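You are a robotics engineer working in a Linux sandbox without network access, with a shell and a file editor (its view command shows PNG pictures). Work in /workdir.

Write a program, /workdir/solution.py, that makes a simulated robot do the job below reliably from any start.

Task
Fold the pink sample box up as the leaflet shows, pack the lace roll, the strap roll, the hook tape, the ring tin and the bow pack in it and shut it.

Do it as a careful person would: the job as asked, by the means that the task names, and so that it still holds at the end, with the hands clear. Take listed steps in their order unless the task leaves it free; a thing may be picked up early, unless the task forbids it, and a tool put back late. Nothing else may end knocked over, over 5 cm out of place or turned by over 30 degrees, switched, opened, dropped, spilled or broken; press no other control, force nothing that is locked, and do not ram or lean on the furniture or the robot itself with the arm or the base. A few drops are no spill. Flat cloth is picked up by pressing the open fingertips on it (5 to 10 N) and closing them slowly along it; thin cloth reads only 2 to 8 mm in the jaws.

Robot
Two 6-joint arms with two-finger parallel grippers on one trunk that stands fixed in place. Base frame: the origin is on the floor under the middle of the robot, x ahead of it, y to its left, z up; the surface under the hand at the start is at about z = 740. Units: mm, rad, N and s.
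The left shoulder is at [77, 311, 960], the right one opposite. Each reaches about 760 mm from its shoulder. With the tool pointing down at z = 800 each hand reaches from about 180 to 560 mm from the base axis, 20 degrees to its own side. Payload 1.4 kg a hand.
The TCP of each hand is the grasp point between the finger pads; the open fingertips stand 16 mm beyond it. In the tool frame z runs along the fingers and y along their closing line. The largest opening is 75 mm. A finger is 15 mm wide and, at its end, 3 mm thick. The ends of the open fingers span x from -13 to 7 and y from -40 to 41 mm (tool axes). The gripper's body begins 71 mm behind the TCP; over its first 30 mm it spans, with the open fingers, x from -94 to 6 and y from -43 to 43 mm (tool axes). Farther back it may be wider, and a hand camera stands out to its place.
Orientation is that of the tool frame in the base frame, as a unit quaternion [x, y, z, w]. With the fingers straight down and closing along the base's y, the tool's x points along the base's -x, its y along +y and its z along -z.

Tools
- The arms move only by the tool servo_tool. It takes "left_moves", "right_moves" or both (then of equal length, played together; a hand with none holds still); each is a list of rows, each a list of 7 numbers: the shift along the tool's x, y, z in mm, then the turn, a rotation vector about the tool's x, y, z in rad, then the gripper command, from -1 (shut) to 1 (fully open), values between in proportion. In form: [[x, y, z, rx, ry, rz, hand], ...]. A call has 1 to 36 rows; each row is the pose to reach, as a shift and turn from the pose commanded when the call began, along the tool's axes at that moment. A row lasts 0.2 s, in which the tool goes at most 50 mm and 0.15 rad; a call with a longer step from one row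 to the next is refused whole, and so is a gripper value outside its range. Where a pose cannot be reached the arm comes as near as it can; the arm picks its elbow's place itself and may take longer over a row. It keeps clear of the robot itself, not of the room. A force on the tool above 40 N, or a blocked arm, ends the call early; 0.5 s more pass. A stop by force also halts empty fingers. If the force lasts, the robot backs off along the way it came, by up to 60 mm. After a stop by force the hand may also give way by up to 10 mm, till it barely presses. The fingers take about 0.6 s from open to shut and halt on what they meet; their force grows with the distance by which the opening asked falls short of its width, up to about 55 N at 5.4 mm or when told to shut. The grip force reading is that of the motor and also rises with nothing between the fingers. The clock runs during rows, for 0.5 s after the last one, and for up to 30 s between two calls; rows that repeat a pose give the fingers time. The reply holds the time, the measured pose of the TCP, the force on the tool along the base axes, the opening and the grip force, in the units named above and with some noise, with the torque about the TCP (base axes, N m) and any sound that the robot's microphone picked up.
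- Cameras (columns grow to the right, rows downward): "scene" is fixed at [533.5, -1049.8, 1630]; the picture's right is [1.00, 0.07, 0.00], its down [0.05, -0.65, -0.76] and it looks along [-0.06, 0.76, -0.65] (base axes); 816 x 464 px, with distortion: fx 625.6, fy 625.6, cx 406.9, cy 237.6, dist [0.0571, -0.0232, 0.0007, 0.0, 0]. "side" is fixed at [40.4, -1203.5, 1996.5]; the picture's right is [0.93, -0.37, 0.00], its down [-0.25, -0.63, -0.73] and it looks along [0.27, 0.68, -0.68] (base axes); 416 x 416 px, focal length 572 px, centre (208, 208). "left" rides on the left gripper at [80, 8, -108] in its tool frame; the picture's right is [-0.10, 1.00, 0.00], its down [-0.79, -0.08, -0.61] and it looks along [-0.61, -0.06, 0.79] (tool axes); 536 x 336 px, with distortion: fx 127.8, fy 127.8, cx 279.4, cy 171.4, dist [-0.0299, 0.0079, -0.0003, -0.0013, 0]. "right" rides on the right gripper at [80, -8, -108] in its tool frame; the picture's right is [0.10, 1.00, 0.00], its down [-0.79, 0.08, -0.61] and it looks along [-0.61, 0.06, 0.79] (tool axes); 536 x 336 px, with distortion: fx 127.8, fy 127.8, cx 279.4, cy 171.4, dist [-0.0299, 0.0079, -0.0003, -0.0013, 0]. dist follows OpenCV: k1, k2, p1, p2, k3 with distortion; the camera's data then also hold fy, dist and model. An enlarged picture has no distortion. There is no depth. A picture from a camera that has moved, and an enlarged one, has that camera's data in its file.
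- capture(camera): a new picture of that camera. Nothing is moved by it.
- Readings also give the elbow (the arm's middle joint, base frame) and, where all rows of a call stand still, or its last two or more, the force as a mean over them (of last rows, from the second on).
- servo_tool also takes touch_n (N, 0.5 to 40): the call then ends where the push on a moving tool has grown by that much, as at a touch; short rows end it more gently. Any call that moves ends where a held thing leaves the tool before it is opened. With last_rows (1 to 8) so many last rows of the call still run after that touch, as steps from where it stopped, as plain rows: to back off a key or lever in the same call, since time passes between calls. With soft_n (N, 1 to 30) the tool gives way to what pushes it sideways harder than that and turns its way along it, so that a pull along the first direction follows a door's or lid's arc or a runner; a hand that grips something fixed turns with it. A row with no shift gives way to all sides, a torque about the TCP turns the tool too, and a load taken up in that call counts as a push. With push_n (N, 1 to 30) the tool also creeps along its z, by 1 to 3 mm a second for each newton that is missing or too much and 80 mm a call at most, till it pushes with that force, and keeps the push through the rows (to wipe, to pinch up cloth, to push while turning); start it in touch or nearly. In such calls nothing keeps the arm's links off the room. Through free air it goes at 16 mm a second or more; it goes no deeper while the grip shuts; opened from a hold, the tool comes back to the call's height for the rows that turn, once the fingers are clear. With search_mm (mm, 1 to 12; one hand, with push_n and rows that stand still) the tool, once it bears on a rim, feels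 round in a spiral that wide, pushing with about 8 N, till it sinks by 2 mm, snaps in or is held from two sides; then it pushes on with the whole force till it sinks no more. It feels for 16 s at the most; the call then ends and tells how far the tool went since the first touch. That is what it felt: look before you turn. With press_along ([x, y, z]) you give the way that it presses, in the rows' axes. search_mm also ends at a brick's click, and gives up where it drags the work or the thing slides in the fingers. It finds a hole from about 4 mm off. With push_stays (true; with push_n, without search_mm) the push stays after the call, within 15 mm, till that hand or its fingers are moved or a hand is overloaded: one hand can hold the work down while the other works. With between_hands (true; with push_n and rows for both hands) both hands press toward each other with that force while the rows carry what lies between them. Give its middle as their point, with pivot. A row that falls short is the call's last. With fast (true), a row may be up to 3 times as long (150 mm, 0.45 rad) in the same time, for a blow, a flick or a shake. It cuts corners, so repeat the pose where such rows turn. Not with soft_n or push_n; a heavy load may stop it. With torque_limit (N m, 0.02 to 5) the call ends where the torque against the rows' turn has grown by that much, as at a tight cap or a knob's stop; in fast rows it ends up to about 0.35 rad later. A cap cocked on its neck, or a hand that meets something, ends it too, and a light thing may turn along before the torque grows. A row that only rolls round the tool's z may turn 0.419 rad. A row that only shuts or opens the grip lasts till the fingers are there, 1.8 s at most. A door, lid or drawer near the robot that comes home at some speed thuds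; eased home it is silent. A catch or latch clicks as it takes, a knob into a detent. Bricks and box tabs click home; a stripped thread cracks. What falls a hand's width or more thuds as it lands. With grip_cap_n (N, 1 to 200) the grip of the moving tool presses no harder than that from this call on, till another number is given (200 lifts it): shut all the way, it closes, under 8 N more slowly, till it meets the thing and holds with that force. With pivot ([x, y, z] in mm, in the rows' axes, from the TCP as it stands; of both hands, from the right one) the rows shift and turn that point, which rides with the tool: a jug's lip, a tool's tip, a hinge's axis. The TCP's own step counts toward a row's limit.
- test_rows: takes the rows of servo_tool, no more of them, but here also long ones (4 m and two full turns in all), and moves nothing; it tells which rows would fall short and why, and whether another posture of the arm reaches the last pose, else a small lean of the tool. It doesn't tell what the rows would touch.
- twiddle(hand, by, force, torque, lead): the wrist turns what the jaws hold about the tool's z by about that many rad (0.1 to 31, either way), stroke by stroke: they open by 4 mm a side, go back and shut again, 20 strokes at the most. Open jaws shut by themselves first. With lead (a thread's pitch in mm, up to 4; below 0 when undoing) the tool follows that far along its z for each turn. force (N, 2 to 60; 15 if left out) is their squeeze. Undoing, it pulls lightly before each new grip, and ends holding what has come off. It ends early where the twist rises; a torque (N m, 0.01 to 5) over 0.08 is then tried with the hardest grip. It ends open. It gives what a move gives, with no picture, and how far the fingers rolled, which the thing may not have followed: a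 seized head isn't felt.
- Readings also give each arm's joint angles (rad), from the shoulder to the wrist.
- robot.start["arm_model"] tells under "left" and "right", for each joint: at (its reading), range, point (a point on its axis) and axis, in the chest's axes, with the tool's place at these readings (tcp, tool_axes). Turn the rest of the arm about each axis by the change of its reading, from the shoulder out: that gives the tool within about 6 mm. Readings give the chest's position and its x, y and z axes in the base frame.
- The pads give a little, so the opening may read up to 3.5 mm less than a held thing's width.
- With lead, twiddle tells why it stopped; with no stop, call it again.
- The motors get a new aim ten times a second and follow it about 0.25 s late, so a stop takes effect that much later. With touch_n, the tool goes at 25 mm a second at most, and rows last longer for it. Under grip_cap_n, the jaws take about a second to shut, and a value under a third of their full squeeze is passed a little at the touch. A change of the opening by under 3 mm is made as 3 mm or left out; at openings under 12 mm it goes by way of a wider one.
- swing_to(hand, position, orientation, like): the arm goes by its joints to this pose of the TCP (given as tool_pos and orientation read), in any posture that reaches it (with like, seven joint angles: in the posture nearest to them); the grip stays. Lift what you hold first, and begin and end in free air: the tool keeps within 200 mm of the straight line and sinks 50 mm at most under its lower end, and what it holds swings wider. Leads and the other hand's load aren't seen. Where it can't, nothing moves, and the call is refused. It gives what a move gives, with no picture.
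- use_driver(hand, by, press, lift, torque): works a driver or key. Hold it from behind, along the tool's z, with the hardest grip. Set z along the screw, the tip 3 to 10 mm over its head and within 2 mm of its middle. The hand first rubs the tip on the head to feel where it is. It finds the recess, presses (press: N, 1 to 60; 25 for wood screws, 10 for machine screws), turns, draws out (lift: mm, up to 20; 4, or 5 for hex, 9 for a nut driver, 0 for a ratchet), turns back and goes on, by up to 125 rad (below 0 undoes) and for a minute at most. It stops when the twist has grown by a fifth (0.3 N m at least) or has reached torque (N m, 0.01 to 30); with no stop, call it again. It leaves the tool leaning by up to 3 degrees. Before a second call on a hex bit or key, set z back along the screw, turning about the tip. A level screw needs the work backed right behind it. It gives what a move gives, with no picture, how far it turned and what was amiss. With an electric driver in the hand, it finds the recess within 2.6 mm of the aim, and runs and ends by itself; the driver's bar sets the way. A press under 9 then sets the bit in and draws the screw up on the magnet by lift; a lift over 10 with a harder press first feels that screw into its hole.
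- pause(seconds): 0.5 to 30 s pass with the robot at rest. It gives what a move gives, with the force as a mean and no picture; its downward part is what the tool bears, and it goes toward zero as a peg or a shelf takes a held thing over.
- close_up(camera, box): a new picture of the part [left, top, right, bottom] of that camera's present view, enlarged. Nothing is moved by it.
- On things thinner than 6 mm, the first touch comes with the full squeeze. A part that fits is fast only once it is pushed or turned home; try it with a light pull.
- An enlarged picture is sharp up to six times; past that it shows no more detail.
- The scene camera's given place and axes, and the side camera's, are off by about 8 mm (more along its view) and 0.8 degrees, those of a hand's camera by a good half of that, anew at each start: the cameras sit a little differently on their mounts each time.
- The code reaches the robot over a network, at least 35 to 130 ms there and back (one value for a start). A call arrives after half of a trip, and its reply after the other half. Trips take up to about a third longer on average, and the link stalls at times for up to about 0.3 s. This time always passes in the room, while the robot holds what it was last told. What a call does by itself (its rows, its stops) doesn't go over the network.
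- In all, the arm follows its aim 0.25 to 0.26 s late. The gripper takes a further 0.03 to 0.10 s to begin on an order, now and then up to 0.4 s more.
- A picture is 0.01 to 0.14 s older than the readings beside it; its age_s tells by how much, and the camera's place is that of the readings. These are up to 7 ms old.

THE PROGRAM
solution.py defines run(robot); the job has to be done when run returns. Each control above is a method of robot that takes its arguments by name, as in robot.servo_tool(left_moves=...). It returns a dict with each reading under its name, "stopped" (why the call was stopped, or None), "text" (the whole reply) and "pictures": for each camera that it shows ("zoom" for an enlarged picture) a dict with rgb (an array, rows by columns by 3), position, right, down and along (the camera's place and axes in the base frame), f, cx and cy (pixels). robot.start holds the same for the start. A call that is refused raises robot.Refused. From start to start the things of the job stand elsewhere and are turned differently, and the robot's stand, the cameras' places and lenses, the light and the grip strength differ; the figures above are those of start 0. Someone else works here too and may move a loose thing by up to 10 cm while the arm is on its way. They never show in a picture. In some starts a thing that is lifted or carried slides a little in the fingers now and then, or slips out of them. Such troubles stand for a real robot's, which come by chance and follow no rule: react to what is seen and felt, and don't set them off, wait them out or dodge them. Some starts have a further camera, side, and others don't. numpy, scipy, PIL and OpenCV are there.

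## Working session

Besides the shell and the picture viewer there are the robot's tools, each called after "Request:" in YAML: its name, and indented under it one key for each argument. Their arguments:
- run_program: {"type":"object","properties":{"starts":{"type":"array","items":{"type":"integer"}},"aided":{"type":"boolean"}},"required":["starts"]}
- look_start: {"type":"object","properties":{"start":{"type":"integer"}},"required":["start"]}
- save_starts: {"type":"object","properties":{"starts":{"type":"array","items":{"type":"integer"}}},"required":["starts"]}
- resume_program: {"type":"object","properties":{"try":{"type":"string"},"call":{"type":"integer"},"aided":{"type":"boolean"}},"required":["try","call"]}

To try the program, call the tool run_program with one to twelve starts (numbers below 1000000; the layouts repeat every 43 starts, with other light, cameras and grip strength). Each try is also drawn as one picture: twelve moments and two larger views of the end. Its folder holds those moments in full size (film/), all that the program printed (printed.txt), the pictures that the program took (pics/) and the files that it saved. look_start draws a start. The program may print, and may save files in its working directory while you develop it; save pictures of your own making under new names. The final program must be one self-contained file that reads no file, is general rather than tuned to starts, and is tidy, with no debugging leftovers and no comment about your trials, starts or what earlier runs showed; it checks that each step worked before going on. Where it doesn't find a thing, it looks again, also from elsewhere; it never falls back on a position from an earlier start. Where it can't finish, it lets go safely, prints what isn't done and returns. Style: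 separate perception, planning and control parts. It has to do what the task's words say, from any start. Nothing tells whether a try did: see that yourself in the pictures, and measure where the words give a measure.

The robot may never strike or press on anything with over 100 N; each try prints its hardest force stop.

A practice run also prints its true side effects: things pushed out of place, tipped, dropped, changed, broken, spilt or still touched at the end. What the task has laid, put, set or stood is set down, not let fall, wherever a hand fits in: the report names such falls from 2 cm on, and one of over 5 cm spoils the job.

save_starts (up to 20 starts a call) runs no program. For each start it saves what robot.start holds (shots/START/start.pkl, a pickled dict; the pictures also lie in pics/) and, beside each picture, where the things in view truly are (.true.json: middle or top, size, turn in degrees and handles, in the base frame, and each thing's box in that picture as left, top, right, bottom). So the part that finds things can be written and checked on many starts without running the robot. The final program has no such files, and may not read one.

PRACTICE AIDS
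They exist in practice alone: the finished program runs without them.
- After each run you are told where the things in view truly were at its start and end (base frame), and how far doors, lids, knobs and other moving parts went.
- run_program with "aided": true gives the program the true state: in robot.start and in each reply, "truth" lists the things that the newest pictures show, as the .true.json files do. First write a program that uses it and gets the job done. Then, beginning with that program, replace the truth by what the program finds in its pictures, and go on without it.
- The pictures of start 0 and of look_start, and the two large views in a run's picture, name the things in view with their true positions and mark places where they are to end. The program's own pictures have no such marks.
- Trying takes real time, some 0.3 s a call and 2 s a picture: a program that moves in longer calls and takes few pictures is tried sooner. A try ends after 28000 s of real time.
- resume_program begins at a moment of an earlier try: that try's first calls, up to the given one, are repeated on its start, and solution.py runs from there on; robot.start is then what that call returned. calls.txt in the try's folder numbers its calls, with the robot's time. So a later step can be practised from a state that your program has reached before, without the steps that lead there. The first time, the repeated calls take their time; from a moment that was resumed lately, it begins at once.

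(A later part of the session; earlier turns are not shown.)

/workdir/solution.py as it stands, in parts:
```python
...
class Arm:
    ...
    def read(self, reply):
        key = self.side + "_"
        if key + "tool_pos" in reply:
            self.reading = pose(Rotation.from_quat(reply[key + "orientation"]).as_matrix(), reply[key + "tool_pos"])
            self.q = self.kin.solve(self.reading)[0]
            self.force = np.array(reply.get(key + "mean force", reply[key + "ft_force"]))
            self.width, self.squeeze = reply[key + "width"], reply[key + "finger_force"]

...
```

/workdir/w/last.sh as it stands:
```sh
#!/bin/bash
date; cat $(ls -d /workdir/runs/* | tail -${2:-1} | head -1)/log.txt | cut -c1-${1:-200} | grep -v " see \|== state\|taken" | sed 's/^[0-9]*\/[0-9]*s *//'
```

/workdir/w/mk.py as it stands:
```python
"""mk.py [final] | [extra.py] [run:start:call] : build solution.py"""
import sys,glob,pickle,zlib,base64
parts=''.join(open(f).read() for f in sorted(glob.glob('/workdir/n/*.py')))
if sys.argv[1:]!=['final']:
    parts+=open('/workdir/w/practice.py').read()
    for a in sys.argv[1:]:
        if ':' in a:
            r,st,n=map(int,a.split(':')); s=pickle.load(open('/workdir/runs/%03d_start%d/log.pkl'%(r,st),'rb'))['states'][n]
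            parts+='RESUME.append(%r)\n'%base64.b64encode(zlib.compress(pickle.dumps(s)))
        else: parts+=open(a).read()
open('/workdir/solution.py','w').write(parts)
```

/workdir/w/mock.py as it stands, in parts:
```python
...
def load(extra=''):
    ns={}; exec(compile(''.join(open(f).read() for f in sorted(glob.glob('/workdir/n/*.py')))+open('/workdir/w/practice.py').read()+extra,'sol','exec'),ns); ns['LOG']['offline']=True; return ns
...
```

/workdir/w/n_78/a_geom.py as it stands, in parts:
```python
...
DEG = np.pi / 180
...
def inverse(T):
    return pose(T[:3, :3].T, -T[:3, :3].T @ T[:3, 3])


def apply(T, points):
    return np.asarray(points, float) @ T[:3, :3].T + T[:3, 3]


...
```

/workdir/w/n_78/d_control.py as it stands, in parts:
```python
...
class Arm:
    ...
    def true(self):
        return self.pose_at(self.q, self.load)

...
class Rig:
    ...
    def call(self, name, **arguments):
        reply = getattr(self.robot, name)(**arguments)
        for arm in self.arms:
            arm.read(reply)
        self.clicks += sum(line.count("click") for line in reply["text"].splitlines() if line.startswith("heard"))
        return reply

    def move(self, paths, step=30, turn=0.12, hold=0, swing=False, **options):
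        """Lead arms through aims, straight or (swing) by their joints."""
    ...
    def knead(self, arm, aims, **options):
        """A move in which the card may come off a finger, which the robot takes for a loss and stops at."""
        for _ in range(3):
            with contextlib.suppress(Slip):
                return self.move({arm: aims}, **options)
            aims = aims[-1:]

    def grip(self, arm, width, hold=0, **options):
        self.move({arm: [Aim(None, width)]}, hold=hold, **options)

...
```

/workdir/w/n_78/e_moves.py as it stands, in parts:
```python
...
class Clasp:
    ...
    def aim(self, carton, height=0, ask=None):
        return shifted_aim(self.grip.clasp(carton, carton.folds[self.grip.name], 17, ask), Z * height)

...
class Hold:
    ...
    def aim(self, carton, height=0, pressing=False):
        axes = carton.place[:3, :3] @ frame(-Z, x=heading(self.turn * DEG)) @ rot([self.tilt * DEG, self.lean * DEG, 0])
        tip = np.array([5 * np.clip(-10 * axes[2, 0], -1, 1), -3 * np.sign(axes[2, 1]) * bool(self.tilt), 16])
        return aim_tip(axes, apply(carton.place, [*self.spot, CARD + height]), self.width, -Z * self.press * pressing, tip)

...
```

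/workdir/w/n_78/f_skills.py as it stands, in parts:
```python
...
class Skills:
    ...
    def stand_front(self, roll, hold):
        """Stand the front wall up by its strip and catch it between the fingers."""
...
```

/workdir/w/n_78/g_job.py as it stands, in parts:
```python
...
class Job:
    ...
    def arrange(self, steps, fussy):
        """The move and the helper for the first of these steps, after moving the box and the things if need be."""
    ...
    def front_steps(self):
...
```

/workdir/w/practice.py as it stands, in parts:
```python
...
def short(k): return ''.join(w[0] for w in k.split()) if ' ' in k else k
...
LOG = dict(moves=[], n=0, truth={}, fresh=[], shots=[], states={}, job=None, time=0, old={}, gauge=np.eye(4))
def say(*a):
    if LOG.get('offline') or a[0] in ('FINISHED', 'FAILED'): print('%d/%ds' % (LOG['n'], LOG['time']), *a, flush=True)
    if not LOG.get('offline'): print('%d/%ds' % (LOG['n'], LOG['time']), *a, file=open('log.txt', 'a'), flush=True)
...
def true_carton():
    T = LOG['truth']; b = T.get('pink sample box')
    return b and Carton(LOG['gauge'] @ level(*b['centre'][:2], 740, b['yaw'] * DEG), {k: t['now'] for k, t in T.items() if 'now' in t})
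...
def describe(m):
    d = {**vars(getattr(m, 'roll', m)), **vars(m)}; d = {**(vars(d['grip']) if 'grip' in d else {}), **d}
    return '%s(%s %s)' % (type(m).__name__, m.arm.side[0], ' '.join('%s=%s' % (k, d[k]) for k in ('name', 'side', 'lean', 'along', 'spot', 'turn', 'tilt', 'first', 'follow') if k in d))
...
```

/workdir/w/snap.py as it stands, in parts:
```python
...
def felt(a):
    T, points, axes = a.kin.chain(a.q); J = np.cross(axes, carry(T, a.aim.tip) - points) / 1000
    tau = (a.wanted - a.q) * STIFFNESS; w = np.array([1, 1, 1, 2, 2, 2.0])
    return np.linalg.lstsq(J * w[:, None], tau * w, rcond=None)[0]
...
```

```bash
cd /workdir; for r in 062 063 064 065 066 067 068 069; do d=$(ls -d runs/${r}_start*); echo "## $d"; grep -v "see\|== state\|things\|>>" $d/log.txt | sed 's/\/[0-9]*s//; s/the commanded pose.*//; s/  */ /g; s/box=.*//; s/[lr]be=[0-9]* *//g' | tail -14 | cut -c1-135; done 2>/dev/null | head -130
```

```text
## runs/062_start0
435 snap (24, 58, -20, 44, 1.5, 7, 90, 66) fw=12 wt=111 iw=9 rs=87 rfe=81 ls=85 lfe=81 box [385.3 72.3] 169.6
438 snap risen fw=12 wt=111 iw=9 rs=87 rfe=81 ls=85 lfe=81 box [385.3 72.3] 169.6
441 snap parked fw=11 wt=111 iw=8 rs=87 rfe=81 ls=85 lfe=81 box [385.3 71.3] 169.6
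442 mv l tip [ 12. -68.9 19.6] aim [ 0.1 -56.8 47. ] rot [-4.1 -2.3 -0.9] F [-1. -1. 0.] w 43.6/0 ask 44
443 snap (25, 47, -18, 44, 1, 10, 90, 95) fw=17 wt=65 iw=2 rs=87 rfe=81 ls=85 lfe=81 box [382.6 60.2] 170.6
444 mv l tip [ 10.9 -73.2 15.7] aim [ 0.1 -58.8 41. ] rot [-4. -2. -0.4] F [ 3. -0. 0.] w 29.2/0 ask 28
445 snap (23, 41, -12, 28, 0, 10, 90, 112) fw=19 wt=65 iw=1 rs=87 rfe=81 ls=85 lfe=81 box [381.8 52.2] 170.6
446 mv l tip [ 8.7 -72.3 9.9] aim [ 0.1 -60.7 27. ] rot [-2.6 -1.6 -0.1] F [-2. -2. 2.] w 26.4/1 ask 25
447 snap (21, 27, -5, 25, 0, 9, 90, 140) fw=19 wt=65 iw=1 rs=87 rfe=81 ls=85 lfe=81 box [381. 47.1] 170.6
448 mv l tip [ 7.1 -70.6 10.1] aim [ 0. -61.6 12. ] rot [-1.6 -1.7 -0.1] F [ 6. -4. 6.] w 23.8/3 ask 23
449 snap (20, 12, 0, 23, 0, 5, 90, 160) fw=23 wt=70 iw=1 rs=87 rfe=81 ls=85 lfe=81 box [382.1 43.2] 169.6
450 mv l tip [ 6.6 -69.5 10.1] aim [ 0. -61.6 8. ] rot [-1.3 -1.6 -0. ] F [ 1. -2. 5.] w 23.8/2 ask 23
451 snap (20, 8, 0, 23, 0, 3, 90, 160) fw=22 wt=70 iw=1 rs=87 rfe=81 ls=85 lfe=81 box [382.1 42.2] 169.6
451 FINISHED
## runs/063_start0
429 l [ 2. -32. 48.] aim [-30. 55.] w0/0 fw=16 wt=85 iw=11
431 l [ 0. -15. 57.] aim [-15. 60.] w0/0 fw=30 wt=88 iw=10 lfe=72
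433 l [ 0. 4. 59.] aim [ 5. 63.] w0/0 fw=38 wt=97 iw=9 rs=86 lfe=77
435 l [-1. 24. 57.] aim [25. 60.] w0/1 fw=53 wt=98 rs=85 rfe=89 lfe=97
437 open l [-2. 33. 58.] aim [26. 57.] w43/0 fw=8 wt=117 iw=10 rs=88 rfe=81 lfe=81
439 route right cost 26.0
442 parked l [-1. 33. 58.] aim [26. 57.] w44/0 wt=118 iw=9 ls=84
444 l [-1. 4. 35.] aim [17. 47.] w44/0 wt=92 iw=1 
446 l [ 2. -14. 29.] aim [-6. 41.] w28/0 fw=13 wt=71 
448 l [ 0. -17. 25.] aim [-18. 27.] w25/1 fw=14 lfe=80 
450 l [ -1. -19. 18.] aim [-25. 12.] w25/0 
452 l [ -3. -20. 13.] aim [-25. 8.] w25/0 wt=70
454 shut l [ 0. -35. 17.] aim [-37. 10.] w2/28 fw=15 wt=72 iw=2 
454 FINISHED
## runs/064_start0
425 aim [-47 53] read [-46 57] cam [-47 58] F [ 4.6 -1. ] w0/0 fw=26 wt=51 lfe=71 
427 aim [-32 59] read [-31 63] cam [-31 64] F [ 4.3 -1.7] w0/0 fw=36 wt=57 rs=86 lfe=74
429 aim [-16 63] read [-14 67] cam [-15 68] F [ 3.7 -2.1] w0/0 fw=48 wt=62 rs=85 rfe=83 lfe=77
431 aim [ 3 63] read [ 6 65] cam [ 3 67] F [ 3.2 -3.1] w0/0 fw=62 wt=68 rs=84 rfe=85 lfe=82
433 aim [21 58] read [27 60] cam [26 61] F [ 1.6 -3.8] w0/0 fw=82 rfe=88 lfe=98
435 open aim [22 55] read [22 52] cam [21 53] F [ 1.4 -4.8] w44/0 fw=16 wt=109 iw=9 rs=86 rfe=81 lfe=81
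440 parked aim [22 55] read [22 52] cam [20 52] F [ 1.4 -4.5] w44/0 wt=110 iw=8
442 aim [12 46] read [ 1 24] cam [-3 23] F [ 0.6 -0.3] w44/0 fw=22 wt=64 iw=1 
444 aim [ 5 40] read [-9 17] cam [-13 16] F [ 0.4 -0.6] w30/1 fw=23 
446 aim [-2 26] read [-13 11] cam [-18 11] F [ 0.8 -2.3] w26/1 fw=24 
448 aim [-5 11] read [-15 11] cam [-18 12] F [ 1.9 -5.4] w24/5 fw=28 wt=65 
450 aim [-5 7] read [-14 11] cam [-18 12] F [ 1.8 -5.3] w23/4 fw=29 wt=66
452 shut aim [-15 9] read [-18 22] cam [-20 23] F [ 1.4 -7.6] w12/24 fw=45 wt=60 iw=-1 rs=85 rfe=82 ls=84 
452 FINISHED
## runs/065_start8
440 aim [-43 52] read [-46 49] cam [-47 43] F [4. 2.8] w0/0 fw=8 wt=71 bw=1 rfe=69 
442 aim [-28 59] read [-14 64] cam [-14 63] F [0.6 0.4] w0/0 fw=0 wt=39 iw=1 bw=0
444 aim [-12 63] read [ 5 67] cam [ 4 67] F [-0.2 0.3] w0/0 
446 aim [ 7 63] read [20 62] cam [18 61] F [0.1 0.2] w0/0 
448 aim [25 58] read [33 51] cam [30 50] F [0.1 0. ] w0/0 rs=91
450 open aim [26 55] read [25 39] cam [22 36] F [0.1 0.6] w44/0 
456 parked aim [26 55] read [24 38] cam [22 35] F [0.1 0.6] w44/0 rs=80 ls=84
458 aim [27 46] read [16 20] cam [12 15] F [-0.1 0.2] w44/0 
460 aim [26 40] read [ 9 12] cam [4 7] F [0.2 0.2] w30/0 
462 aim [23 26] read [9 6] cam [4 3] F [ 1.1 -2.2] w26/0 
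464 aim [19 11] read [10 5] cam [5 2] F [ 1.1 -2.9] w23/0 
466 aim [16 7] read [13 5] cam [10 3] F [ 0.2 -1.8] w24/0 rfe=70 
468 shut aim [8 9] read [8 8] cam [7 6] F [-0.2 -0. ] w1/0 rfe=72 
468 FINISHED
## runs/066_start0
399 RollOver(l name=front wall side=1 lean=0 along=-20) Hold(r lean=0 spot=(-20, 35) turn=0 tilt=-25)
413 aim [-71 30] read [-70 34] cam [-71 35] F [ 4.5 -1.6] w0/42 fw=6 wt=44 iw=9 rs=88 rfe=81 ls=85 lfe=70 
415 aim [-45 53] read [-45 56] cam [-46 58] F [ 4.3 -0.9] w0/42 fw=26 wt=51 iw=10 ls=84 lfe=71
417 aim [-14 64] read [-14 67] cam [-17 70] F [ 4.4 -3.1] w0/43 fw=48 wt=60 rfe=83 ls=79 lfe=77
419 aim [23 59] read [31 61] cam [29 62] F [ 1.3 -4.7] w0/42 fw=86 wt=62 rs=84 rfe=92 ls=80
421 catch aim [24 58] read [37 59] cam [38 61] F [-0.4 -4.1] w46/1 fw=89 wt=64 rfe=96 ls=82 lfe=102
423 catch aim [25 53] read [35 56] cam [36 57] F [-0.6 -5.4] w46/2 fw=85 wt=73 iw=11 rfe=91 ls=84 lfe=97
425 catch aim [25 51] read [29 49] cam [33 49] F [-0. -5.] w36/4 fw=83 wt=83 iw=12 rfe=90 ls=87 lfe=94
431 parked aim [25 51] read [28 49] cam [25 50] F [ 0.1 -5.1] w36/3 fw=82 wt=86 iw=10 rs=88 rfe=89 ls=88 lfe=93
433 aim [24 45] read [26 44] cam [24 44] F [ 0.4 -7.4] w33/1 fw=83 wt=94 iw=11 rs=90 ls=90 lfe=91 
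435 aim [24 39] read [26 39] cam [22 39] F [ 0.3 -9. ] w29/7 fw=84 wt=88 iw=30 lfe=90 
436 NOTE ['stopped in row 2 (left hand): the held thing left the tool; 
## runs/067_start8
433 aim [22 60] read [32 63] cam [30 64] F [ 1.6 -4.6] w0/0 fw=92 wt=54 rfe=107 ls=82 lfe=100
435 catch aim [23 59] read [39 63] cam [39 62] F [ 0. -3.9] w46/1 wt=58 iw=13 lfe=102
437 catch aim [24 54] read [39 61] cam [37 61] F [-0.9 -5.7] w47/2 wt=59 rfe=108 lfe=103
439 catch aim [24 52] read [34 56] cam [30 55] F [-0.1 -6.1] w35/4 wt=63 iw=15 ls=83
445 parked aim [24 52] read [34 56] cam [30 55] F [-0.2 -6. ] w35/3 wt=65 iw=13 rs=83 ls=84 lfe=104
447 aim [23 46] read [31 54] cam [28 53] F [ 1.1 -10.3] w31/2 wt=66 iw=16 rs=84 
449 aim [22 40] read [30 53] cam [26 52] F [ 1.7 -14. ] w28/2 fw=91 wt=67 iw=18 ls=85
451 aim [20 28] read [28 47] cam [25 46] F [ 1. -17.5] w26/5 wt=80 rs=89 rfe=107 ls=89
453 aim [19 13] read [26 43] cam [24 44] F [ 1.5 -19.1] w25/10 wt=86 rs=92 rfe=106 ls=91
455 aim [19 9] read [25 43] cam [23 44] F [ 2. -18.8] w25/10 
457 shut aim [11 11] read [19 43] cam [18 44] F [ 1.6 -16.3] w22/21 rfe=105 lfe=103
459 shut aim [11 11] read [18 44] cam [16 45] F [ 2.3 -17.1] w17/31 wt=87 iw=19 rfe=104 ls=92
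461 shut aim [10 11] read [14 48] cam [12 49] F [ 2.6 -18.6] w0/45 fw=89 wt=85 iw=6 rs=89 rfe=93 ls=89 lfe=90 
461 FINISHED
## runs/068_start8
426 aim [33 63] read [40 63] cam [38 63] F [-0.1 -3.4] w50/0 fw=92 wt=58 iw=13 rs=80 rfe=107 ls=82 lfe=102 
428 aim [35 56] read [41 61] cam [39 60] F [-0. -6.4] w51/2 wt=59 iw=14 rfe=108 lfe=103
430 aim [36 53] read [42 58] cam [38 57] F [ 0.2 -7.2] w45/2 wt=63 iw=15 rfe=109 ls=84
438 aim [38 45] read [42 47] cam [38 46] F [ 0. -8.1] w42/2 fw=91 wt=78 iw=18 rs=89 rfe=108 ls=88 lfe=102
440 aim [36 34] read [40 40] cam [36 38] F [ 0.8 -12.1] w40/1 wt=88 iw=20 rs=92 rfe=102 ls=90 lfe=96
442 aim [36 24] read [38 26] cam [35 26] F [ -0.1 -10.4] w34/1 fw=90 wt=98 iw=42 rs=90 rfe=91 lfe=91 
444 aim [31 15] read [28 10] cam [25 8] F [-0.1 -4.5] w26/2 iw=58 rfe=90 lfe=90 
446 aim [25 10] read [24 10] cam [21 9] F [ 0.2 -2.8] w24/12 fw=89 wt=96 iw=62 
448 aim [14 11] read [15 13] cam [12 12] F [ 0.1 -1.8] w17/21 wt=77 iw=92 rs=88 ls=88 
450 aim [13 11] read [13 11] cam [10 9] F [ 0.1 -0.8] w9/35 fw=90 wt=72 iw=108 
453 NOTE ['heard: click, click']
454 aim [ 9 13] read [10 30] cam [ 8 33] F [ 0.6 -30.3] w9/33 wt=81 iw=100 rs=89 ls=89
456 aim [18 9] read [21 20] cam [20 20] F [ 0.4 -4.9] w28/0 fw=89 wt=80 iw=99
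466 FINISHED
## runs/069_start8
579 best_place from cost 10.0: (array([350., 0.]), -20) [] 50s
610 best_place from cost 10.0: (array([390., 0.]), -30) [] 22s
641 best_place from cost 10.0: (array([370., 0.]), -40) [] 23s
672 best_place from cost 10.0: (array([370., 0.]), -40) [] 28s
703 best_place from cost 10.0: (array([370., 0.]), -40) [] 25s
734 best_place from cost 10.0: (array([370., 0.]), -40) [] 22s
765 best_place from cost 1742.5: (array([510., 0.]), 40) [] 6s
797 best_place from cost 1709.6: (array([490., 0.]), 40) [] 6s
828 best_place from cost 1675.1: (array([490., 0.]), 40) [] 7s
859 best_place from cost 1598.9: (array([490., 0.]), 40) [] 7s
890 best_place from cost 1518.6: (array([490., 0.]), 40) [] 6s
922 best_place from cost 1455.0: (array([490., 0.]), 40) [] 6s
953 best_place from cost 1436.9: (array([490., 0.]), 40) [] 6s
984 FAILED creasing the left lid wing Trouble('it does not stay as it should')
```

```bash
cd /workdir; cat w/o1.txt w/o2.txt | cut -c1-700; cat w/verbose.py; python3 - <<'E'
import pickle
s=pickle.load(open('/workdir/runs/078_start4/log.pkl','rb'))
for sh in s['shots']:
    if 545<sh['n']<560:
        print(sh['n'],{k:v for k,v in sh['truth'].items() if k in('front wall','wall top','inner wall')}); 
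print([k for k in sh['truth']])
E
```

```text
start 0 115 looks 14 off; 0.8s a look; place 2.0: 286 lbe+5(-6,8); 288 lbe+5(-6,19); 302 lbe+4(-9,11); 517 fw+6(88,16) llw+31(0,16) E19; 518 BAD*  E8; 536 wt-23(55,14); 579* fw+18(0,9) wt-91(75,7); 587* lfe+4(78,8); 601 wt-59(55,7); 610* fw+49(13,15) wt-54(55,12); 646 rs-26(86,8) rfe+6(81,7); 677* fw+13(1,18) wt-20(42,4); 725 fw+5(1,10) wt-6(44,7); 775 fw+5(1,7) wt-6(45,4)
start 4 109 looks 11 off; 1.0s a look; place 1.9: 82 rs+4(15,15); 104 rs-7(34,26); 119 rs-4(66,26); 586 llw-5(6,25); 629 llw-13(92,26); 758 lf-4(12,38); 768 lf-4(21,39); 810 bw+15(0,3); 813 bw-14(15,10); 1003 BAD lid+18(60,11) E49; 1004 fw-4(89,16) bw-28(90,11) lid+12(60,16)
start 5 94 looks 6 off; 0.2s a look; place 1.4: 80 rs-4(12,15); 89 rs-11(19,26); 308 ls+11(71,26) E8; 329 lfe-4(0,19); 346 lfe-5(-5,20); 348 rlw+4(0,26)

def peek(arm, tag=''):
    """Where the fingertips are, by the camera against the true carton."""
    e = LOG['job'].eyes; v = e.shoot(arm, edge_points(e.carton)); t = true_carton()
    doubt = np.r_[[2 * DEG] * 3, [8] * 3, [0.3] * len(NAMES)]
    f = Fit(v.without(e.room.things), t, doubt, v.tool[:3, 3]).refine()
    T = inverse(f.carton.place) @ v.tool; R = inverse(t.place) @ v.tool
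    tips = lambda T: apply(T, [[0, s * arm.width / 2, 16] for s in (1, -1)])
    say('     peek', tag, '%.2f' % f.share, 'cam', *tips(T), 'read', *tips(R), ' '.join('%s=%.0f' % (short(k), a) for k, a in t.folds.items() if abs(a) > 1), 'box', t.place[:2, 3])
VERBOSE = [False]
@wrap(Rig, 'move')
def _(old, self, paths, **k):
    try: return old(self, paths, **k)
    finally:
        if VERBOSE[0]:
            for a in paths:
                P = LOG['job'].carton.place; Pi = inverse(P)
                say('    mv', a.side[0], 'tip', apply(Pi @ a.true(), a.aim.tip), 'aim', apply(Pi @ a.aim.tool, a.aim.tip), 'rot', Pi[:3, :3] @ rotvec(a.true()[:3, :3] @ a.aim.tool[:3, :3].T) / DEG,
                    'F', (Pi[:3, :3] @ a.force).round(), 'w %.1f/%.0f ask %.0f' % (a.width, a.squeeze, a.opening))
                if VERBOSE[0] > 1 and a.aim.force.any(): peek(a)
549 {'inner wall': {'name': 'pink sample box inner wall', 'centre': [342.0, 208.0, 765.0], 'handles': [[343.0, 207.0, 751.0]], 'moves': 'turns', 'axis': [0.99, 0.16, 0.0], 'pivot': [342.0, 208.0, 788.0], 'now': 97.9, 'shut_open': [90.0, 0.0]}, 'wall top': {'name': 'pink sample box wall top', 'centre': [342.0, 212.0, 787.0], 'moves': 'turns', 'axis': [0.99, 0.16, 0.0], 'pivot': [341.0, 215.0, 786.0], 'now': 81.1, 'shut_open': [90.0, 0.0]}, 'front wall': {'name': 'pink sample box front wall', 'centre': [341.0, 215.0, 764.0], 'moves': 'turns', 'axis': [0.99, 0.16, 0.0], 'pivot': [341.0, 215.0, 741.0], 'now': 89.4, 'shut_open': [90.0, 0.0]}}
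558 {'inner wall': {'name': 'pink sample box inner wall', 'centre': [342.0, 208.0, 765.0], 'handles': [[343.0, 207.0, 751.0]], 'moves': 'turns', 'axis': [0.99, 0.16, 0.0], 'pivot': [342.0, 208.0, 787.0], 'now': 92.8, 'shut_open': [90.0, 0.0]}, 'wall top': {'name': 'pink sample box wall top', 'centre': [342.0, 212.0, 787.0], 'moves': 'turns', 'axis': [0.99, 0.16, 0.0], 'pivot': [341.0, 215.0, 786.0], 'now': 86.3, 'shut_open': [90.0, 0.0]}, 'front wall': {'name': 'pink sample box front wall', 'centre': [341.0, 215.0, 764.0], 'moves': 'turns', 'axis': [0.99, 0.16, 0.0], 'pivot': [341.0, 215.0, 741.0], 'now': 89.4, 'shut_open': [90.0, 0.0]}}
['pink sample box', 'lace roll', 'inside', 'strap roll', 'hook tape', 'ring tin', 'bow pack', 'inner wall', 'right front ear', 'wall top', 'front wall', 'moulded cup', 'lid flap', 'right side', 'right back ear', 'back wall', 'left front ear', 'left side', 'right lid wing', 'lid', 'left back ear', 'left lid wing', 'box leaflet']
```

```bash
cd /workdir; cat > w/z6.py <<'E'

def peep(a, tag):
    """Cheap: true folds of the front, the tip by the readings, the felt force."""
    rig = LOG['job'].rig
    rig.call('close_up', camera=a.side, box=[100, 0, 436, 200])
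    t = true_carton(); P = inverse(t.place); T = LOG['truth']
    say(tag, 'tip', (apply(P @ a.true(), a.aim.tip) + [0, 81.6, 0]).round(), 'F', (P[:3, :3] @ felt(a)).round(), 'w%.1f/%.0f' % (a.width, a.squeeze),
        'tilt %.0f' % (np.arcsin((P @ a.true())[1, 2]) / DEG), ' '.join('%s=%.0f%s' % (short(k), T[k]['now'], '' if k in LOG['fresh'] else '?') for k in ('front wall', 'wall top', 'inner wall', 'left side', 'right side', 'left front ear', 'right front ear')), t.place[:2, 3].round())
def main(job):
    sk, rig = job.skills, job.rig
    roll, hold = job.arrange(job.front_steps()[-1:], 0); arm = roll.arm
    say(describe(roll), describe(hold))
    carton = sk.stand_front(roll, hold); clicks = rig.clicks
    def go(step, ask=None, hold=0, tag='', **k):
        rig.knead(arm, [roll.aim(carton, step, ask)], step=8, hold=hold, **k); peep(arm, '%s %s' % (tag, step))
        if rig.clicks >= clicks + 2: raise Stop
    for step in roll.ROLL: go(step)
    for squeeze in (25, 40, 200):
        if arm.width > 14: go((12, 10, 0, 15, 0, 1), 0, 4, 'sq%d' % squeeze, grip_cap_n=squeeze)
    go((8, 10, 0, 9, 0, 1), 0, 4, 'hard', grip_cap_n=200)
    go((8, 10, 0, 9, 0, 1), arm.width + 3, 6, 'eased')
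    go((8, 10, 0, 9, 0, 1), 0, 4, 'hard')
    for ask in (7.5, 6.5):
        rig.move({arm: [roll.aim(carton, (8, 12, 0, 10, 0, 0), 28)] * 2 + [roll.aim(carton, (17, 32, 0, 28, 0, 0))]}, step=15, hold=1); peep(arm, 'up')
        rig.grip(arm, ask, hold=4); peep(arm, 'grip')
        for down in (12, 22, 28):
            go((8, 12, 0, 10, 0, down), ask, 2)
        go((8, 12, 0, 10, -7, 26), ask, 2)
        go((8, max(10, apply(arm.true(), arm.aim.tip)[2] - 740), 0, 10, 0, 0), ask, 2, 'unload')
E
python3 w/mk.py w/snap.py w/z6.py 78:6:471 78:0:472 2>&1 | tail -3; grep "== state" runs/078_start6/log.txt | sed -n '11,16p';  grep "== state" runs/078_start0/log.txt | sed -n '11,16p'
```

```text
    r,st,n=map(int,a.split(':')); s=pickle.load(open('/workdir/runs/%03d_start%d/log.pkl'%(r,st),'rb'))['states'][n]
                                    ~~~~~~~~~~~~~~~~~~~~~~~~~~~~~~~~~~~~~~~~~~~~~~~~~~~~~~~~~~~~~~~~~~~~~~~~~~~~~^^^
KeyError: 472
435/856s == state: bending up the wall top
471/916s == state: locking the front wall
528/1021s == state: locking the front wall
581/1131s == state: locking the front wall
633/1246s == state: locking the front wall
667/1323s == state: locking the front wall
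458/826s == state: locking the front wall
546/997s == state: locking the front wall
607/1106s == state: locking the front wall
656/1207s == state: locking the front wall
705/1306s == state: locking the front wall
753/1405s == state: locking the front wall
```

```bash
cd /workdir; python3 w/mk.py w/snap.py w/z6.py 78:6:471 78:0:458; python3 -c "import ast;ast.parse(open('solution.py').read())"
```

```text
(no output)
```

Request:
resume_program:
  try: "078_start6"
  call: 471
  aided: true

```text
start 6: the program ran to its end; ended at 982 s after 43 calls; force stops 0; side effects: trim box front is still touched; trim box inner is still touched; picture: runs/079_start6/film.png
truly, at the start (base frame, mm): pink sample box middle [425.0, 72.0, 741.0], turned 148.0 degrees; lace roll middle [534.0, 398.0, 752.0], turned 6.0 degrees; pink sample box inside top [424.0, 71.0, 743.0], turned 148.0 degrees; strap roll middle [340.0, 325.0, 749.0], turned 63.0 degrees; hook tape middle [609.0, -400.0, 754.0], turned 89.0 degrees; ring tin middle [384.0, -371.0, 750.0], turned 131.0 degrees; bow pack middle [516.0, -464.0, 751.0], turned 144.0 degrees; pink sample box right front ear middle [377.0, 229.0, 741.0], turned to -0.0 degrees (shut 90.0, open 0.0); pink sample box right side middle [320.0, 139.0, 741.0], turned to 0.0 degrees (shut 90.0, open 0.0); pink sample box lid flap middle [267.0, -180.0, 741.0], turned to 0.0 degrees (shut 90.0, open 0.0); pink sample box inner wall middle [508.0, 204.0, 741.0], turned to -0.0 degrees (shut 90.0, open 0.0); pink sample box wall top middle [495.0, 183.0, 741.0], turned to -0.0 degrees (shut 90.0, open 0.0); pink sample box front wall middle [481.0, 161.0, 741.0], turned to -0.0 degrees (shut 90.0, open 0.0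); pink sample box left lid wing middle [412.0, -163.0, 741.0], turned to 0.0 degrees (shut 90.0, open 0.0); moulded cup middle [592.0, 746.0, 1000.0], turned 180.0 degrees
truly, at the end (base frame, mm): pink sample box middle [417.0, 31.0, 742.0], turned 169.0 degrees; lace roll middle [534.0, 398.0, 752.0], turned 6.0 degrees; pink sample box inside top [417.0, 30.0, 743.0], turned 169.0 degrees; strap roll middle [340.0, 325.0, 749.0], turned 63.0 degrees; hook tape middle [609.0, -400.0, 754.0], turned 89.0 degrees; ring tin middle [384.0, -371.0, 750.0], turned 131.0 degrees; bow pack middle [516.0, -464.0, 751.0], turned 144.0 degrees; pink sample box wall top middle [433.0, 108.0, 787.0], turned to 80.4 degrees (shut 90.0, open 0.0); pink sample box inner wall middle [432.0, 105.0, 766.0], turned to 100.0 degrees (shut 90.0, open 0.0); pink sample box front wall middle [433.0, 111.0, 764.0], turned to 89.6 degrees (shut 90.0, open 0.0); pink sample box right front ear middle [361.0, 123.0, 765.0], turned to 89.6 degrees (shut 90.0, open 0.0); pink sample box left front ear middle [505.0, 94.0, 765.0], turned to 89.6 degrees (shut 90.0, open 0.0); pink sample box right side middle [317.0, 51.0, 764.0], turned to 88.9 degrees (shut 90.0, open 0.0); pink sample box left side middle [517.0, 11.0, 764.0], turned to 88.8 degrees (shut 90.0, open 0.0); pink sample box right back ear middle [327.0, -33.0, 764.0], turned to 85.0 degrees (shut 90.0, open 0.0); pink sample box left back ear middle [477.0, -64.0, 764.0], turned to 81.5 degrees (shut 90.0, open 0.0)
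truly, parts that move: pink sample box right front ear turns from 90 (shut) to 0 (open) degrees: -0 at the start, -28.7 to 142.5 on the way, 89.6 at the end; pink sample box right side turns from 90 (shut) to 0 (open) degrees: 0 at the start, 0 to 148.7 on the way, 88.9 at the end; pink sample box lid flap turns from 90 (shut) to 0 (open) degrees: 0 at the start, 0 to 0.1 on the way, 0.1 at the end; pink sample box inner wall turns from 90 (shut) to 0 (open) degrees: -0 at the start, -0 to 106.2 on the way, 100 at the end; pink sample box wall top turns from 90 (shut) to 0 (open) degrees: -0 at the start, -0.2 to 98.3 on the way, 80.4 at the end; pink sample box front wall turns from 90 (shut) to 0 (open) degrees: -0 at the start, -1.3 to 91.8 on the way, 89.6 at the end; pink sample box left lid wing turns from 90 (shut) to 0 (open) degrees: 0 at the start, 0 to 0.1 on the way, 0.1 at the end; pink sample box right back ear turns from 90 (shut) to 0 (open) degrees: 0 at the start, -29.1 to 150.2 on the way, 85 at the end
514/982s FINISHED stop
```

```bash
cd /workdir; sed 's/\/[0-9]*s//; s/the commanded pose.*//; s/  */ /g' runs/079_start6/log.txt | cut -c1-170; cat w/o1.txt w/o2.txt | cut -c1-420 | tail -7
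```

```text
471 == state: finding the blank and the things
471 RollOver(l name=front wall side=1 lean=0 along=0) Hold(r lean=12 spot=(0, 35) turn=300 tilt=0)
474 see r 0.97/130/0.00 (400 29 167) wt=22 rs=83 rfe=81 rbe=85 ls=86 lfe=72 lbe=80 | err [-0.8 1.5 -0. ] -0.3 0.3s
479 see l 1.00/165/0.01 (400 26 168) | err [-0.7 -0.8 0.3] -0.2 0.1s
490 see l 1.00/147/0.01 (401 26 167) fw=88 wt=74 iw=10 rfe=95 lfe=95 | err [-0.1 0.2 -1.9] -0.6 fw:-3 wt:+14 iw:-9 rfe:-3 ls:+2 lfe:-4 0.5s
492 (36, 44, -18, 42, 0.5, 8) tip [ 3. 35. 42.] F [-0. 0. -7.] w43.0/1 tilt 18 fw=91 wt=86 iw=20 ls=89 rs=89 lfe=94 rfe=93 [402. 27.]
494 (34, 33, -10, 39, 0.5, 10) tip [ 2. 36. 27.] F [-0. -0. -8.] w38.9/1 tilt 10 fw=91 wt=98 iw=31 ls=90 rs=90 lfe=90 rfe=90 [402. 28.]
496 (29, 23, -3, 34, 0, 10) tip [ 3. 33. 14.] F [ 0. -1. -6.] w33.7/1 tilt 3 fw=90 wt=98 iw=46 ls=90 rs=90 lfe=90 rfe=90 [402. 29.]
498 (23, 14, 0, 27, 0, 7) tip [ 4. 26. 9.] F [ 0. -1. -5.] w26.5/6 tilt 0 fw=90 wt=97 iw=58 ls=90 rs=90 lfe=90 rfe=90 [403. 29.]
500 (20, 9, 0, 23, 0, 3) tip [ 4. 22. 9.] F [-0. -0. -3.] w24.7/13 tilt 0 fw=89 wt=96 iw=62 ls=90 rs=90 lfe=90 rfe=90 [403. 28.]
502 sq25 (12, 10, 0, 15, 0, 1) tip [ 4. 12. 13.] F [-0. 0. -2.] w13.0/19 tilt 1 fw=89 wt=71 iw=104 ls=90 rs=90 lfe=90 rfe=90 [403. 26.]
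504 hard (8, 10, 0, 9, 0, 1) tip [ 4. 8. 11.] F [-0. 0. -1.] w8.5/57 tilt 0 fw=90 wt=74 iw=106 ls=89 rs=89 lfe=90 rfe=90 [404. 27.]
506 eased (8, 10, 0, 9, 0, 1) tip [ 5. 9. 11.] F [-0. 0. -1.] w11.3/0 tilt 0 fw=90 wt=77 iw=102 ls=89 rs=89 lfe=90 rfe=90 [405. 28.]
508 hard (8, 10, 0, 9, 0, 1) tip [ 4. 7. 11.] F [-0. 0. -1.] w8.5/57 tilt 0 fw=90 wt=78 iw=102 ls=89 rs=89 lfe=90 rfe=90 [404. 27.]
510 up tip [ 5. 17. 32.] F [-0. 0. -0.] w28.4/0 tilt 0 fw=90 wt=78 iw=101 ls=89 rs=89 lfe=90 rfe=90 [405. 27.]
512 grip tip [ 4. 16. 32.] F [-0. 0. -0.] w9.4/13 tilt 0 fw=90 wt=78 iw=102 ls=89 rs=89 lfe=90 rfe=90 [404. 26.]
513 NOTE ['heard: click, click']
514 (8, 12, 0, 10, 0, 12) tip [ 2. 9. 31.] F [ -1. 0. -19.] w9.2/13 tilt 0 fw=90 wt=80 iw=100 ls=89 rs=89 lfe=90 rfe=90 [404. 26.]
514 FINISHED stop
514 == state: finding the blank and the things
start 1 96 looks 9 off; 0.5s a look; place 1.9: 83 rs-6(16,17); 93 rs-4(23,26); 395 lbe-80(84,4); 437 rbe-4(-7,12); 576 fw-19(89,16); 630 fw-19(89,16); 683 fw-20(89,16); 736 fw+4(89,27); 781 ls-4(89,21)
start 2 57 looks 2 off; 0.7s a look; place 2.2: 139 lfe+10(-6,5); 174 rs+9(69,22)
start 3 154 looks 27 off; 1.4s a look; place 2.0: 269 lbe+4(-8,10); 861 llw-28(89,20); 917 bw+15(0,3); 935* lid+19(7,30) E18; 936 lid+4(7,32); 943* lid+32(6,31) E32; 944 lid+77(6,37) lf+4(56,23) E50; 947 BAD* lf+4(56,10) E13; 948* lid-4(6,13); 951 rlw-37(90,7) llw+6(81,28); 1009 llw+5(81,5); 1105* bw-14(91,15) lid+17(39,15); 1132* bw-11(45,8) lid+16(23,27) lf+51(84,20); 1136 fw-8(89,14); 1138 lbe+6(85,4); 1151* lid+4
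start 4 109 looks 11 off; 1.0s a look; place 1.9: 82 rs+4(15,15); 104 rs-7(34,26); 119 rs-4(66,26); 586 llw-5(6,25); 629 llw-13(92,26); 758 lf-4(12,38); 768 lf-4(21,39); 810 bw+15(0,3); 813 bw-14(15,10); 1003 BAD lid+18(60,11) E49; 1004 fw-4(89,16) bw-28(90,11) lid+12(60,16)
start 5 94 looks 6 off; 0.2s a look; place 1.4: 80 rs-4(12,15); 89 rs-11(19,26); 308 ls+11(71,26) E8; 329 lfe-4(0,19); 346 lfe-5(-5,20); 348 rlw+4(0,26)
start 6 102 looks 28 off; 0.7s a look; place 1.9: 150* rs-4(87,18) E18; 164* rs-5(87,16) ls+14(0,17) E17; 174* rs-7(87,17) ls+25(0,5) E20; 183 ls-4(0,26) E10; 193* rs-7(87,16) ls-5(17,8) E22; 203 BAD* ls-7(20,16) E25; 204* rs-4(86,16) E23; 215* ls-8(25,26) E25; 226* rs-8(86,16) ls-5(29,26) E20; 231 ls-4(29,26) E9; 281  E9; 299* ls+9(87,23) lfe+57(-8,9) E11; 305 rfe-6(-9,14); 493 wt+4(62,3); 575 rfe+4(81,3); 579 rfe+4
start 7 39 looks 0 off; 0.3s a look; place 2.2: 
```

```bash
cd /workdir; for r in 077 076; do echo "## $r"; sed 's/\/[0-9]*s//; s/the commanded pose.*//; s/  */ /g; s/\. / /g; s/\.\]/]/g' runs/${r}_start8/log.txt | sed -n '/shut_lid/,$p' | cut -c1-190 | head -32; done
```

```text
## 077
793 >> shut_lid LidPush(l name=back wall side=1 lean=8 along=25) Tuck(r name=front wall side=-1 lean=-8 along=30) cost 2.1
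795 see r 0.97/160/0.01 (499 -31 17) fw=88 wt=84 iw=96 bw=43 lid=5 lf=67 rs=89 rfe=91 rbe=87 rlw=88 ls=89 lfe=93 lbe=87 llw=88 | err [1 3.2 0.3] 0.2 lfe:+4 0.1s
800 see l 1.02/40/0.00 (500 -32 18) | err [1.6 2 0.2] 0.5 fw:-3 lfe:+2 0.1s
803 NOTE ['taken']
804 l [ 29 133 74] aim [126 77] w35/0 r [-26 9 51] aim [ 6 48] w0/44 fw=91 wt=83 iw=96 bw=91 lid=46 lf=65 rs=89 rbe=90 rlw=89 ls=89 lfe=91 lbe=88 box=(499, -35, 18)
806 l [ 30 161 49] aim [158 52] w36/2 r [-26 9 51] aim [ 6 48] w0/44 fw=90 lid=58 lf=66
808 l [ 30 161 47] aim [158 52] w35/0 r [-28 74 127] aim [ 73 131] w70/0 bw=90 lid=62 llw=88
810 l [ 30 161 47] aim [158 52] w35/0 r [-28 73 132] aim [ 73 131] w70/0 lbe=90
812 l [ 30 161 47] aim [158 52] w35/0 r [-28 73 130] aim [ 73 131] w70/0 
814 l [ 30 161 47] aim [158 52] w35/0 r [-29 73 130] aim [ 73 131] w70/0 
815 see r 0.92/56/0.02 (500 -34 17) bw=90 lid=64 | err [2.1 0 0.3] 0.3 lid:+2 rbe:-3 lbe:-3 0.2s
817 l [ 30 161 47] aim [158 52] w35/0 r [-27 50 99] aim [48 95] w70/0 fw=89 lid=66 lfe=90
819 l [ 30 161 47] aim [158 52] w35/0 r [-28 49 97] aim [48 95] w48/0 lid=67
821 l [ 30 161 47] aim [158 52] w35/0 r [-28 47 97] aim [48 95] w41/0 lid=68 lf=78
823 l [ 30 161 47] aim [158 52] w35/0 r [-28 47 94] aim [48 95] w41/0 lid=69 lf=79
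825 l [ 30 162 47] aim [158 52] w35/0 r [-28 44 93] aim [47 93] w34/1 lid=71 lf=96
827 l [ 30 162 47] aim [158 52] w35/0 r [-27 45 93] aim [47 93] w34/1 lid=72 lf=98
829 l [ 30 162 47] aim [158 52] w35/0 r [-28 45 92] aim [47 93] w34/1 
831 l [ 30 162 47] aim [158 52] w35/0 r [-28 45 91] aim [47 93] w34/1 lid=73
833 l [ 30 162 47] aim [158 52] w35/0 r [-28 42 81] aim [43 83] w34/1 lid=78
835 l [ 30 162 47] aim [158 52] w35/0 r [-28 42 82] aim [43 83] w34/1 bw=89 lid=77
837 l [ 30 162 47] aim [158 52] w35/0 r [-28 40 69] aim [40 72] w34/1 lid=83
839 l [ 30 162 47] aim [158 52] w35/0 r [-28 40 69] aim [40 72] w34/1 lf=97
841 l [ 30 163 47] aim [158 52] w35/0 r [-28 40 74] aim [40 72] w34/1 lid=82 lf=95
843 l [ 30 163 47] aim [158 52] w35/0 r [-28 40 73] aim [40 72] w34/0 
845 l [ 30 163 47] aim [158 52] w35/0 r [-30 44 70] aim [40 72] w40/0 lf=94
847 l [ 30 162 47] aim [158 52] w35/0 r [-31 44 66] aim [40 70] w60/1 lid=83
849 l [ 30 161 47] aim [158 52] w35/0 r [-32 38 45] aim [38 57] w60/0 bw=90 lid=92 lf=88
851 l [ 30 161 47] aim [158 52] w35/0 r [-31 39 46] aim [38 46] w60/2 
853 l [ 30 161 47] aim [158 52] w35/0 r [-29 38 46] aim [38 48] w60/0 
855 l [ 28 160 63] aim [158 64] w35/0 r [-29 38 46] aim [38 48] w60/0 
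857 l [-12 171 142] aim [170 142] w35/0 r [-29 38 46] aim [38 48] w60/0 
## 076
793 >> shut_lid LidPush(l name=back wall side=1 lean=8 along=25) Tuck(r name=front wall side=-1 lean=-8 along=30) cost 2.3
795 see r 0.97/158/0.00 (499 -31 17) fw=88 wt=84 iw=96 bw=43 lid=5 lf=67 rs=89 rfe=91 rbe=87 rlw=88 ls=89 lfe=93 lbe=87 llw=88 | err [0.9 3.2 0.4] 0.2 lfe:+4 0.1s
800 see l 1.02/41/0.00 (500 -32 18) | err [1.9 1.6 0.3] 0.6 fw:-2 lfe:+3 0.1s
803 NOTE ['taken']
804 l [ 28 133 74] aim [126 77] w35/0 r [-26 9 51] aim [ 6 48] w0/44 fw=91 wt=83 iw=96 bw=91 lid=46 lf=66 rs=89 rbe=90 rlw=89 ls=89 lfe=91 lbe=88 box=(499, -35, 18)
806 l [ 29 162 50] aim [158 52] w36/1 r [-25 9 51] aim [ 6 48] w0/44 fw=90 lid=58
808 l [ 29 161 47] aim [158 52] w35/0 r [-28 76 127] aim [ 75 129] w70/0 bw=90 lid=62 llw=88
810 l [ 29 161 47] aim [158 52] w35/0 r [-29 75 129] aim [ 75 129] w70/0 lbe=90
812 l [ 29 161 47] aim [158 52] w35/0 r [-27 76 127] aim [ 75 129] w70/0 
814 l [ 29 161 47] aim [158 52] w35/0 r [-28 75 128] aim [ 75 129] w70/0 
815 see r 0.92/56/0.02 (500 -34 17) bw=89 lid=65 | err [2 0 0.4] 0.2 wt:+3 iw:+3 lid:+3 rbe:-3 0.1s
817 l [ 29 161 47] aim [158 52] w35/0 r [-29 48 81] aim [48 86] w70/0 fw=89 lid=74 lfe=90
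819 l [ 29 161 47] aim [158 52] w35/0 r [-30 46 79] aim [48 86] w51/0 lid=76
821 l [ 29 161 47] aim [158 52] w35/0 r [-30 45 78] aim [48 86] w44/0 lid=77 lf=68
823 l [ 29 161 47] aim [158 52] w35/0 r [-30 39 76] aim [48 84] w35/1 lid=78 lf=72
825 l [ 29 161 47] aim [158 52] w35/0 r [-30 36 71] aim [45 75] w35/1 lid=81 lf=64
827 l [ 29 161 47] aim [158 52] w35/0 r [-30 35 69] aim [44 67] w35/0 lid=82 lf=59
829 l [ 29 161 47] aim [158 52] w35/0 r [-30 39 62] aim [44 67] w46/0 lid=84 lf=48
831 l [ 29 161 47] aim [158 52] w35/0 r [-29 42 61] aim [44 67] w62/1 
833 l [ 29 161 47] aim [158 52] w35/0 r [-29 42 58] aim [42 57] w62/1 fw=90 bw=91 lid=86 lf=38
835 l [ 30 161 47] aim [158 52] w35/0 r [-28 43 58] aim [42 46] w63/3 lf=37
837 l [ 29 161 47] aim [158 52] w35/0 r [-30 42 57] aim [42 48] w62/1 bw=90 lf=39
839 l [ 28 161 65] aim [158 64] w35/0 r [-30 42 57] aim [42 48] w62/0 bw=91
841 l [ 29 143 131] aim [141 130] w35/0 r [-30 42 57] aim [42 48] w62/1 
849 see r BAD 0.49/29/0.21 (484 -29 13) bw=57 lid=79 rs=92 ls=83 | err [ 7.2 -21.6 -0.6] 3.8 wt:+3 iw:+3 lid:+18 lf:+9 ls:-6 lfe:+4 2.1s
850 see r 0.89/43/0.02 (477 -10 9) fw=91 bw=68 lid=71 lf=59 ls=92 llw=86 | err [-0.2 -2.2 0.7] -0.6 fw:+2 lid:+10 ls:+3 lfe:+4 llw:-2 2.3s
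851 end l [-149 543 215] aim [541 214] w75/0 r [ 1 67 160] aim [ 68 161] w75/0 fw=89 lid=60 lf=59 box=(478, -8, 10)
853 later l [-149 543 214] aim [541 214] w75/0 r [ 1 68 162] aim [ 68 161] w75/0 
853 FINISHED stop
853 == state: shutting the lid
```

```bash
cd /workdir; for s in 0 1 2 3 4 5 6 7; do echo "## $s"; grep -B0 -A3 "TROUBLE.*\(force\|body\|reach\)" runs/078_start$s/log.txt | sed 's/\/[0-9]*s//; s/the commanded pose.*//; s/  */ /g; s/\. / /g; s/\.\]/]/g; s/a move fell short: stopped in//' | cut -c1-110 | head -20; grep "limit at" runs/078_start$s/log.txt | grep NOTE | sed 's/\/.*limit at//; s/(the.*//' | tr '\n' ';'; echo; done | cut -c1-200 | head -120
```

```text
## 0
146 TROUBLE  row 12 (left hand): the force on the tool passed its limit at 42 N (th
146 144 l tip [ 48 -55 4] aim [ 49 -56 3] F [ 0 1 23] ask 75 w 74.7/0
146 145 l tip [ 49 -56 5] aim [ 49 -56 3] F [ 4 -1 22] ask 45 w 45.1/0
146 146 l tip [ 73 -44 21] aim [ 73 -44 21] F [17 -7 28] ask 2 w 2.9/13
--
207 TROUBLE  row 9 (left hand): the force on the tool passed its limit at 40 N (the
207 205 l tip [-78 -26 3] aim [-76 -28 3] F [-1 2 24] ask 75 w 75.0/1
207 206 l tip [-75 -25 4] aim [-76 -28 3] F [-0 0 21] ask 20 w 63.3/15
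207 207 l tip [-104 -25 19] aim [-104 -25 19] F [0 0 1] ask 20 w 47.2/0
146 42 N ;207 40 N ;
## 1
100 TROUBLE  row 17 (left hand): the force on the tool passed its limit at 40 N (th
100 98 l tip [ 73 -25 5] aim [ 75 -28 3] F [-2 -2 22] ask 75 w 75.0/0
100 99 l tip [ 73 -27 5] aim [ 75 -28 3] F [-1 -0 22] ask 21 w 63.3/15
100 100 l tip [113 -28 20] aim [113 -28 20] F [-2 -0 -0] ask 21 w 38.4/2
--
175 TROUBLE  row 9 (left hand): the force on the tool passed its limit at 50 N (the
175 173 l tip [ 45 -28 6] aim [ 50 -28 3] F [-1 0 24] ask 75 w 74.4/0
175 174 l tip [ 49 -30 8] aim [ 50 -28 3] F [ 4 0 24] ask 45 w 44.4/0
175 175 l tip [ 72 -35 16] aim [ 72 -35 16] F [-2 -0 -2] ask 7 w 15.3/0
--
567 TROUBLE  row 2 (left hand): the force on the tool passed its limit at 94 N (the
567 565 l tip [ 21 -65 34] aim [ 21 -66 32] F [-1 1 -0] ask 0 w 9.0/29
567 566 l tip [ 22 -73 29] aim [ 22 -75 12] F [ 3 -0 35] ask 0 w 9.0/28
567 567 l tip [ 29 -88 6] aim [ 29 -88 6] F [1 0 0] ask 28 w 27.9/0
--
621 TROUBLE  row 2 (left hand): the force on the tool passed its limit at 192 N (th
621 619 l tip [ 23 -65 34] aim [ 23 -65 31] F [-0 0 -0] ask 0 w 9.0/28
621 620 l tip [ 24 -73 30] aim [ 23 -74 11] F [ 2 -0 35] ask 0 w 9.0/28
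621 621 l tip [ 32 -89 6] aim [ 32 -89 6] F [-2 2 1] ask 28 w 27.9/0
--
100 40 N ;175 50 N ;567 94 N ;621 192 N ;674 136 N ;768 43 N ;
## 2

## 3

## 4
177 TROUBLE  row 10 (left hand): the force on the tool passed its limit at 48 N (th
177 175 l tip [ 48 -24 5] aim [ 49 -28 3] F [-2 2 23] ask 75 w 74.8/0
177 176 l tip [ 50 -26 6] aim [ 49 -28 3] F [ 4 0 23] ask 45 w 44.9/0
177 177 l tip [ 77 -22 15] aim [ 77 -22 15] F [23 -1 30] ask 9 w 12.2/1
177 48 N ;
## 5

## 6
354 TROUBLE a move fell short: out of reach
354 352 l tip [101 106 25] aim [100 106 25] F [0 1 0] ask 40 w 39.8/0
354 353 l tip [ 97 107 23] aim [100 106 25] F [ 1 -0 0] ask 0 w 2.5/24
354 354 l tip [72 67 26] aim [90 53 25] F [-0 0 -1] ask 0 w 2.3/24
--
507 TROUBLE  row 2 (left hand): the force on the tool passed its limit at 227 N (th
507 505 l tip [ 1 -66 36] aim [ 1 -65 34] F [-1 0 -0] ask 0 w 8.6/29
507 506 l tip [ 1 -74 33] aim [ 1 -73 14] F [ 1 0 30] ask 0 w 8.6/30
507 507 l tip [ 8 -82 5] aim [ 8 -82 5] F [ 2 -0 1] ask 28 w 27.5/0
507 227 N ;
## 7
```

```bash
cd /workdir; python3 w/lg.py 078 4 555 810 | grep -v "^[0-9]* [0-9]* [lr] tip\|things" | cut -c1-330
```

```text
##### 078_start4
 {rbe=86}
558 best_place from cost 13.6: (array([470., 40.]), 140) [] 10s
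558 >> draw Clasp(l front wall 1 L-10 A0) cost 0..
571 >> raise_panel (r left lid wing -1 L0 A0) 55 128 cost 0. { !llw:-5} d3s19p128 62.2/16 37.4/0 =6; {llw=27} d3s19p128 59.8/17 44.9/6 =28; {llw=64} d2s19p128 reached 57.5/14 30.3/0 20.1/0 =64;.
611 >> crease Overfold(r left lid wing -1 L0 A0) 89 cost 0. {llw=80 !llw:-12} {llw=87} {rbe=89 llw=60}. {llw=56}
665 >> crease Overfold(r left lid wing -1 L0 A0) 89 cost 0. {llw=87}. {llw=94}
700 >> raise_panel (r right lid wing 1 L0 A25) 55 128 cost 0.3. {rlw=23} d3s19p128 60.9/17 50.7/7 =24; {rlw=63} d2s19p128 reached 57.8/16 34.3/0 20.7/2 =63;.
726 >> crease Overfold(r right lid wing 1 L0 A0) 89 cost 0. {rlw=90}
744 >> raise_panel (r lid flap -1 L0 A-28) 56 101.87878787878788 cost 0.5. {lf=8} d3s19p102 reached 57.1/21 35.0/0 =12; {lf=18} d3s19p102 reached 55.1/22 32.3/0 =21; {lf=31} d2s19p114 53.4/20 31.3/19 30.9/18 =32; {lf=59} d2s19p114 reached 47.6/8 25.8/0 25.8/0 =59;.
791 >> crease_lid WingLift(r left lid wing -1 L-20 A20 follow=0.2) Hold(l L0 (30, 10) T90 t0) cost 0.7.. {bw=15}
810 >> stand_lid LidPush(r back wall -1 L8 A-25) Hold(l L0 (20, -20) T90 t0) cost 2
```

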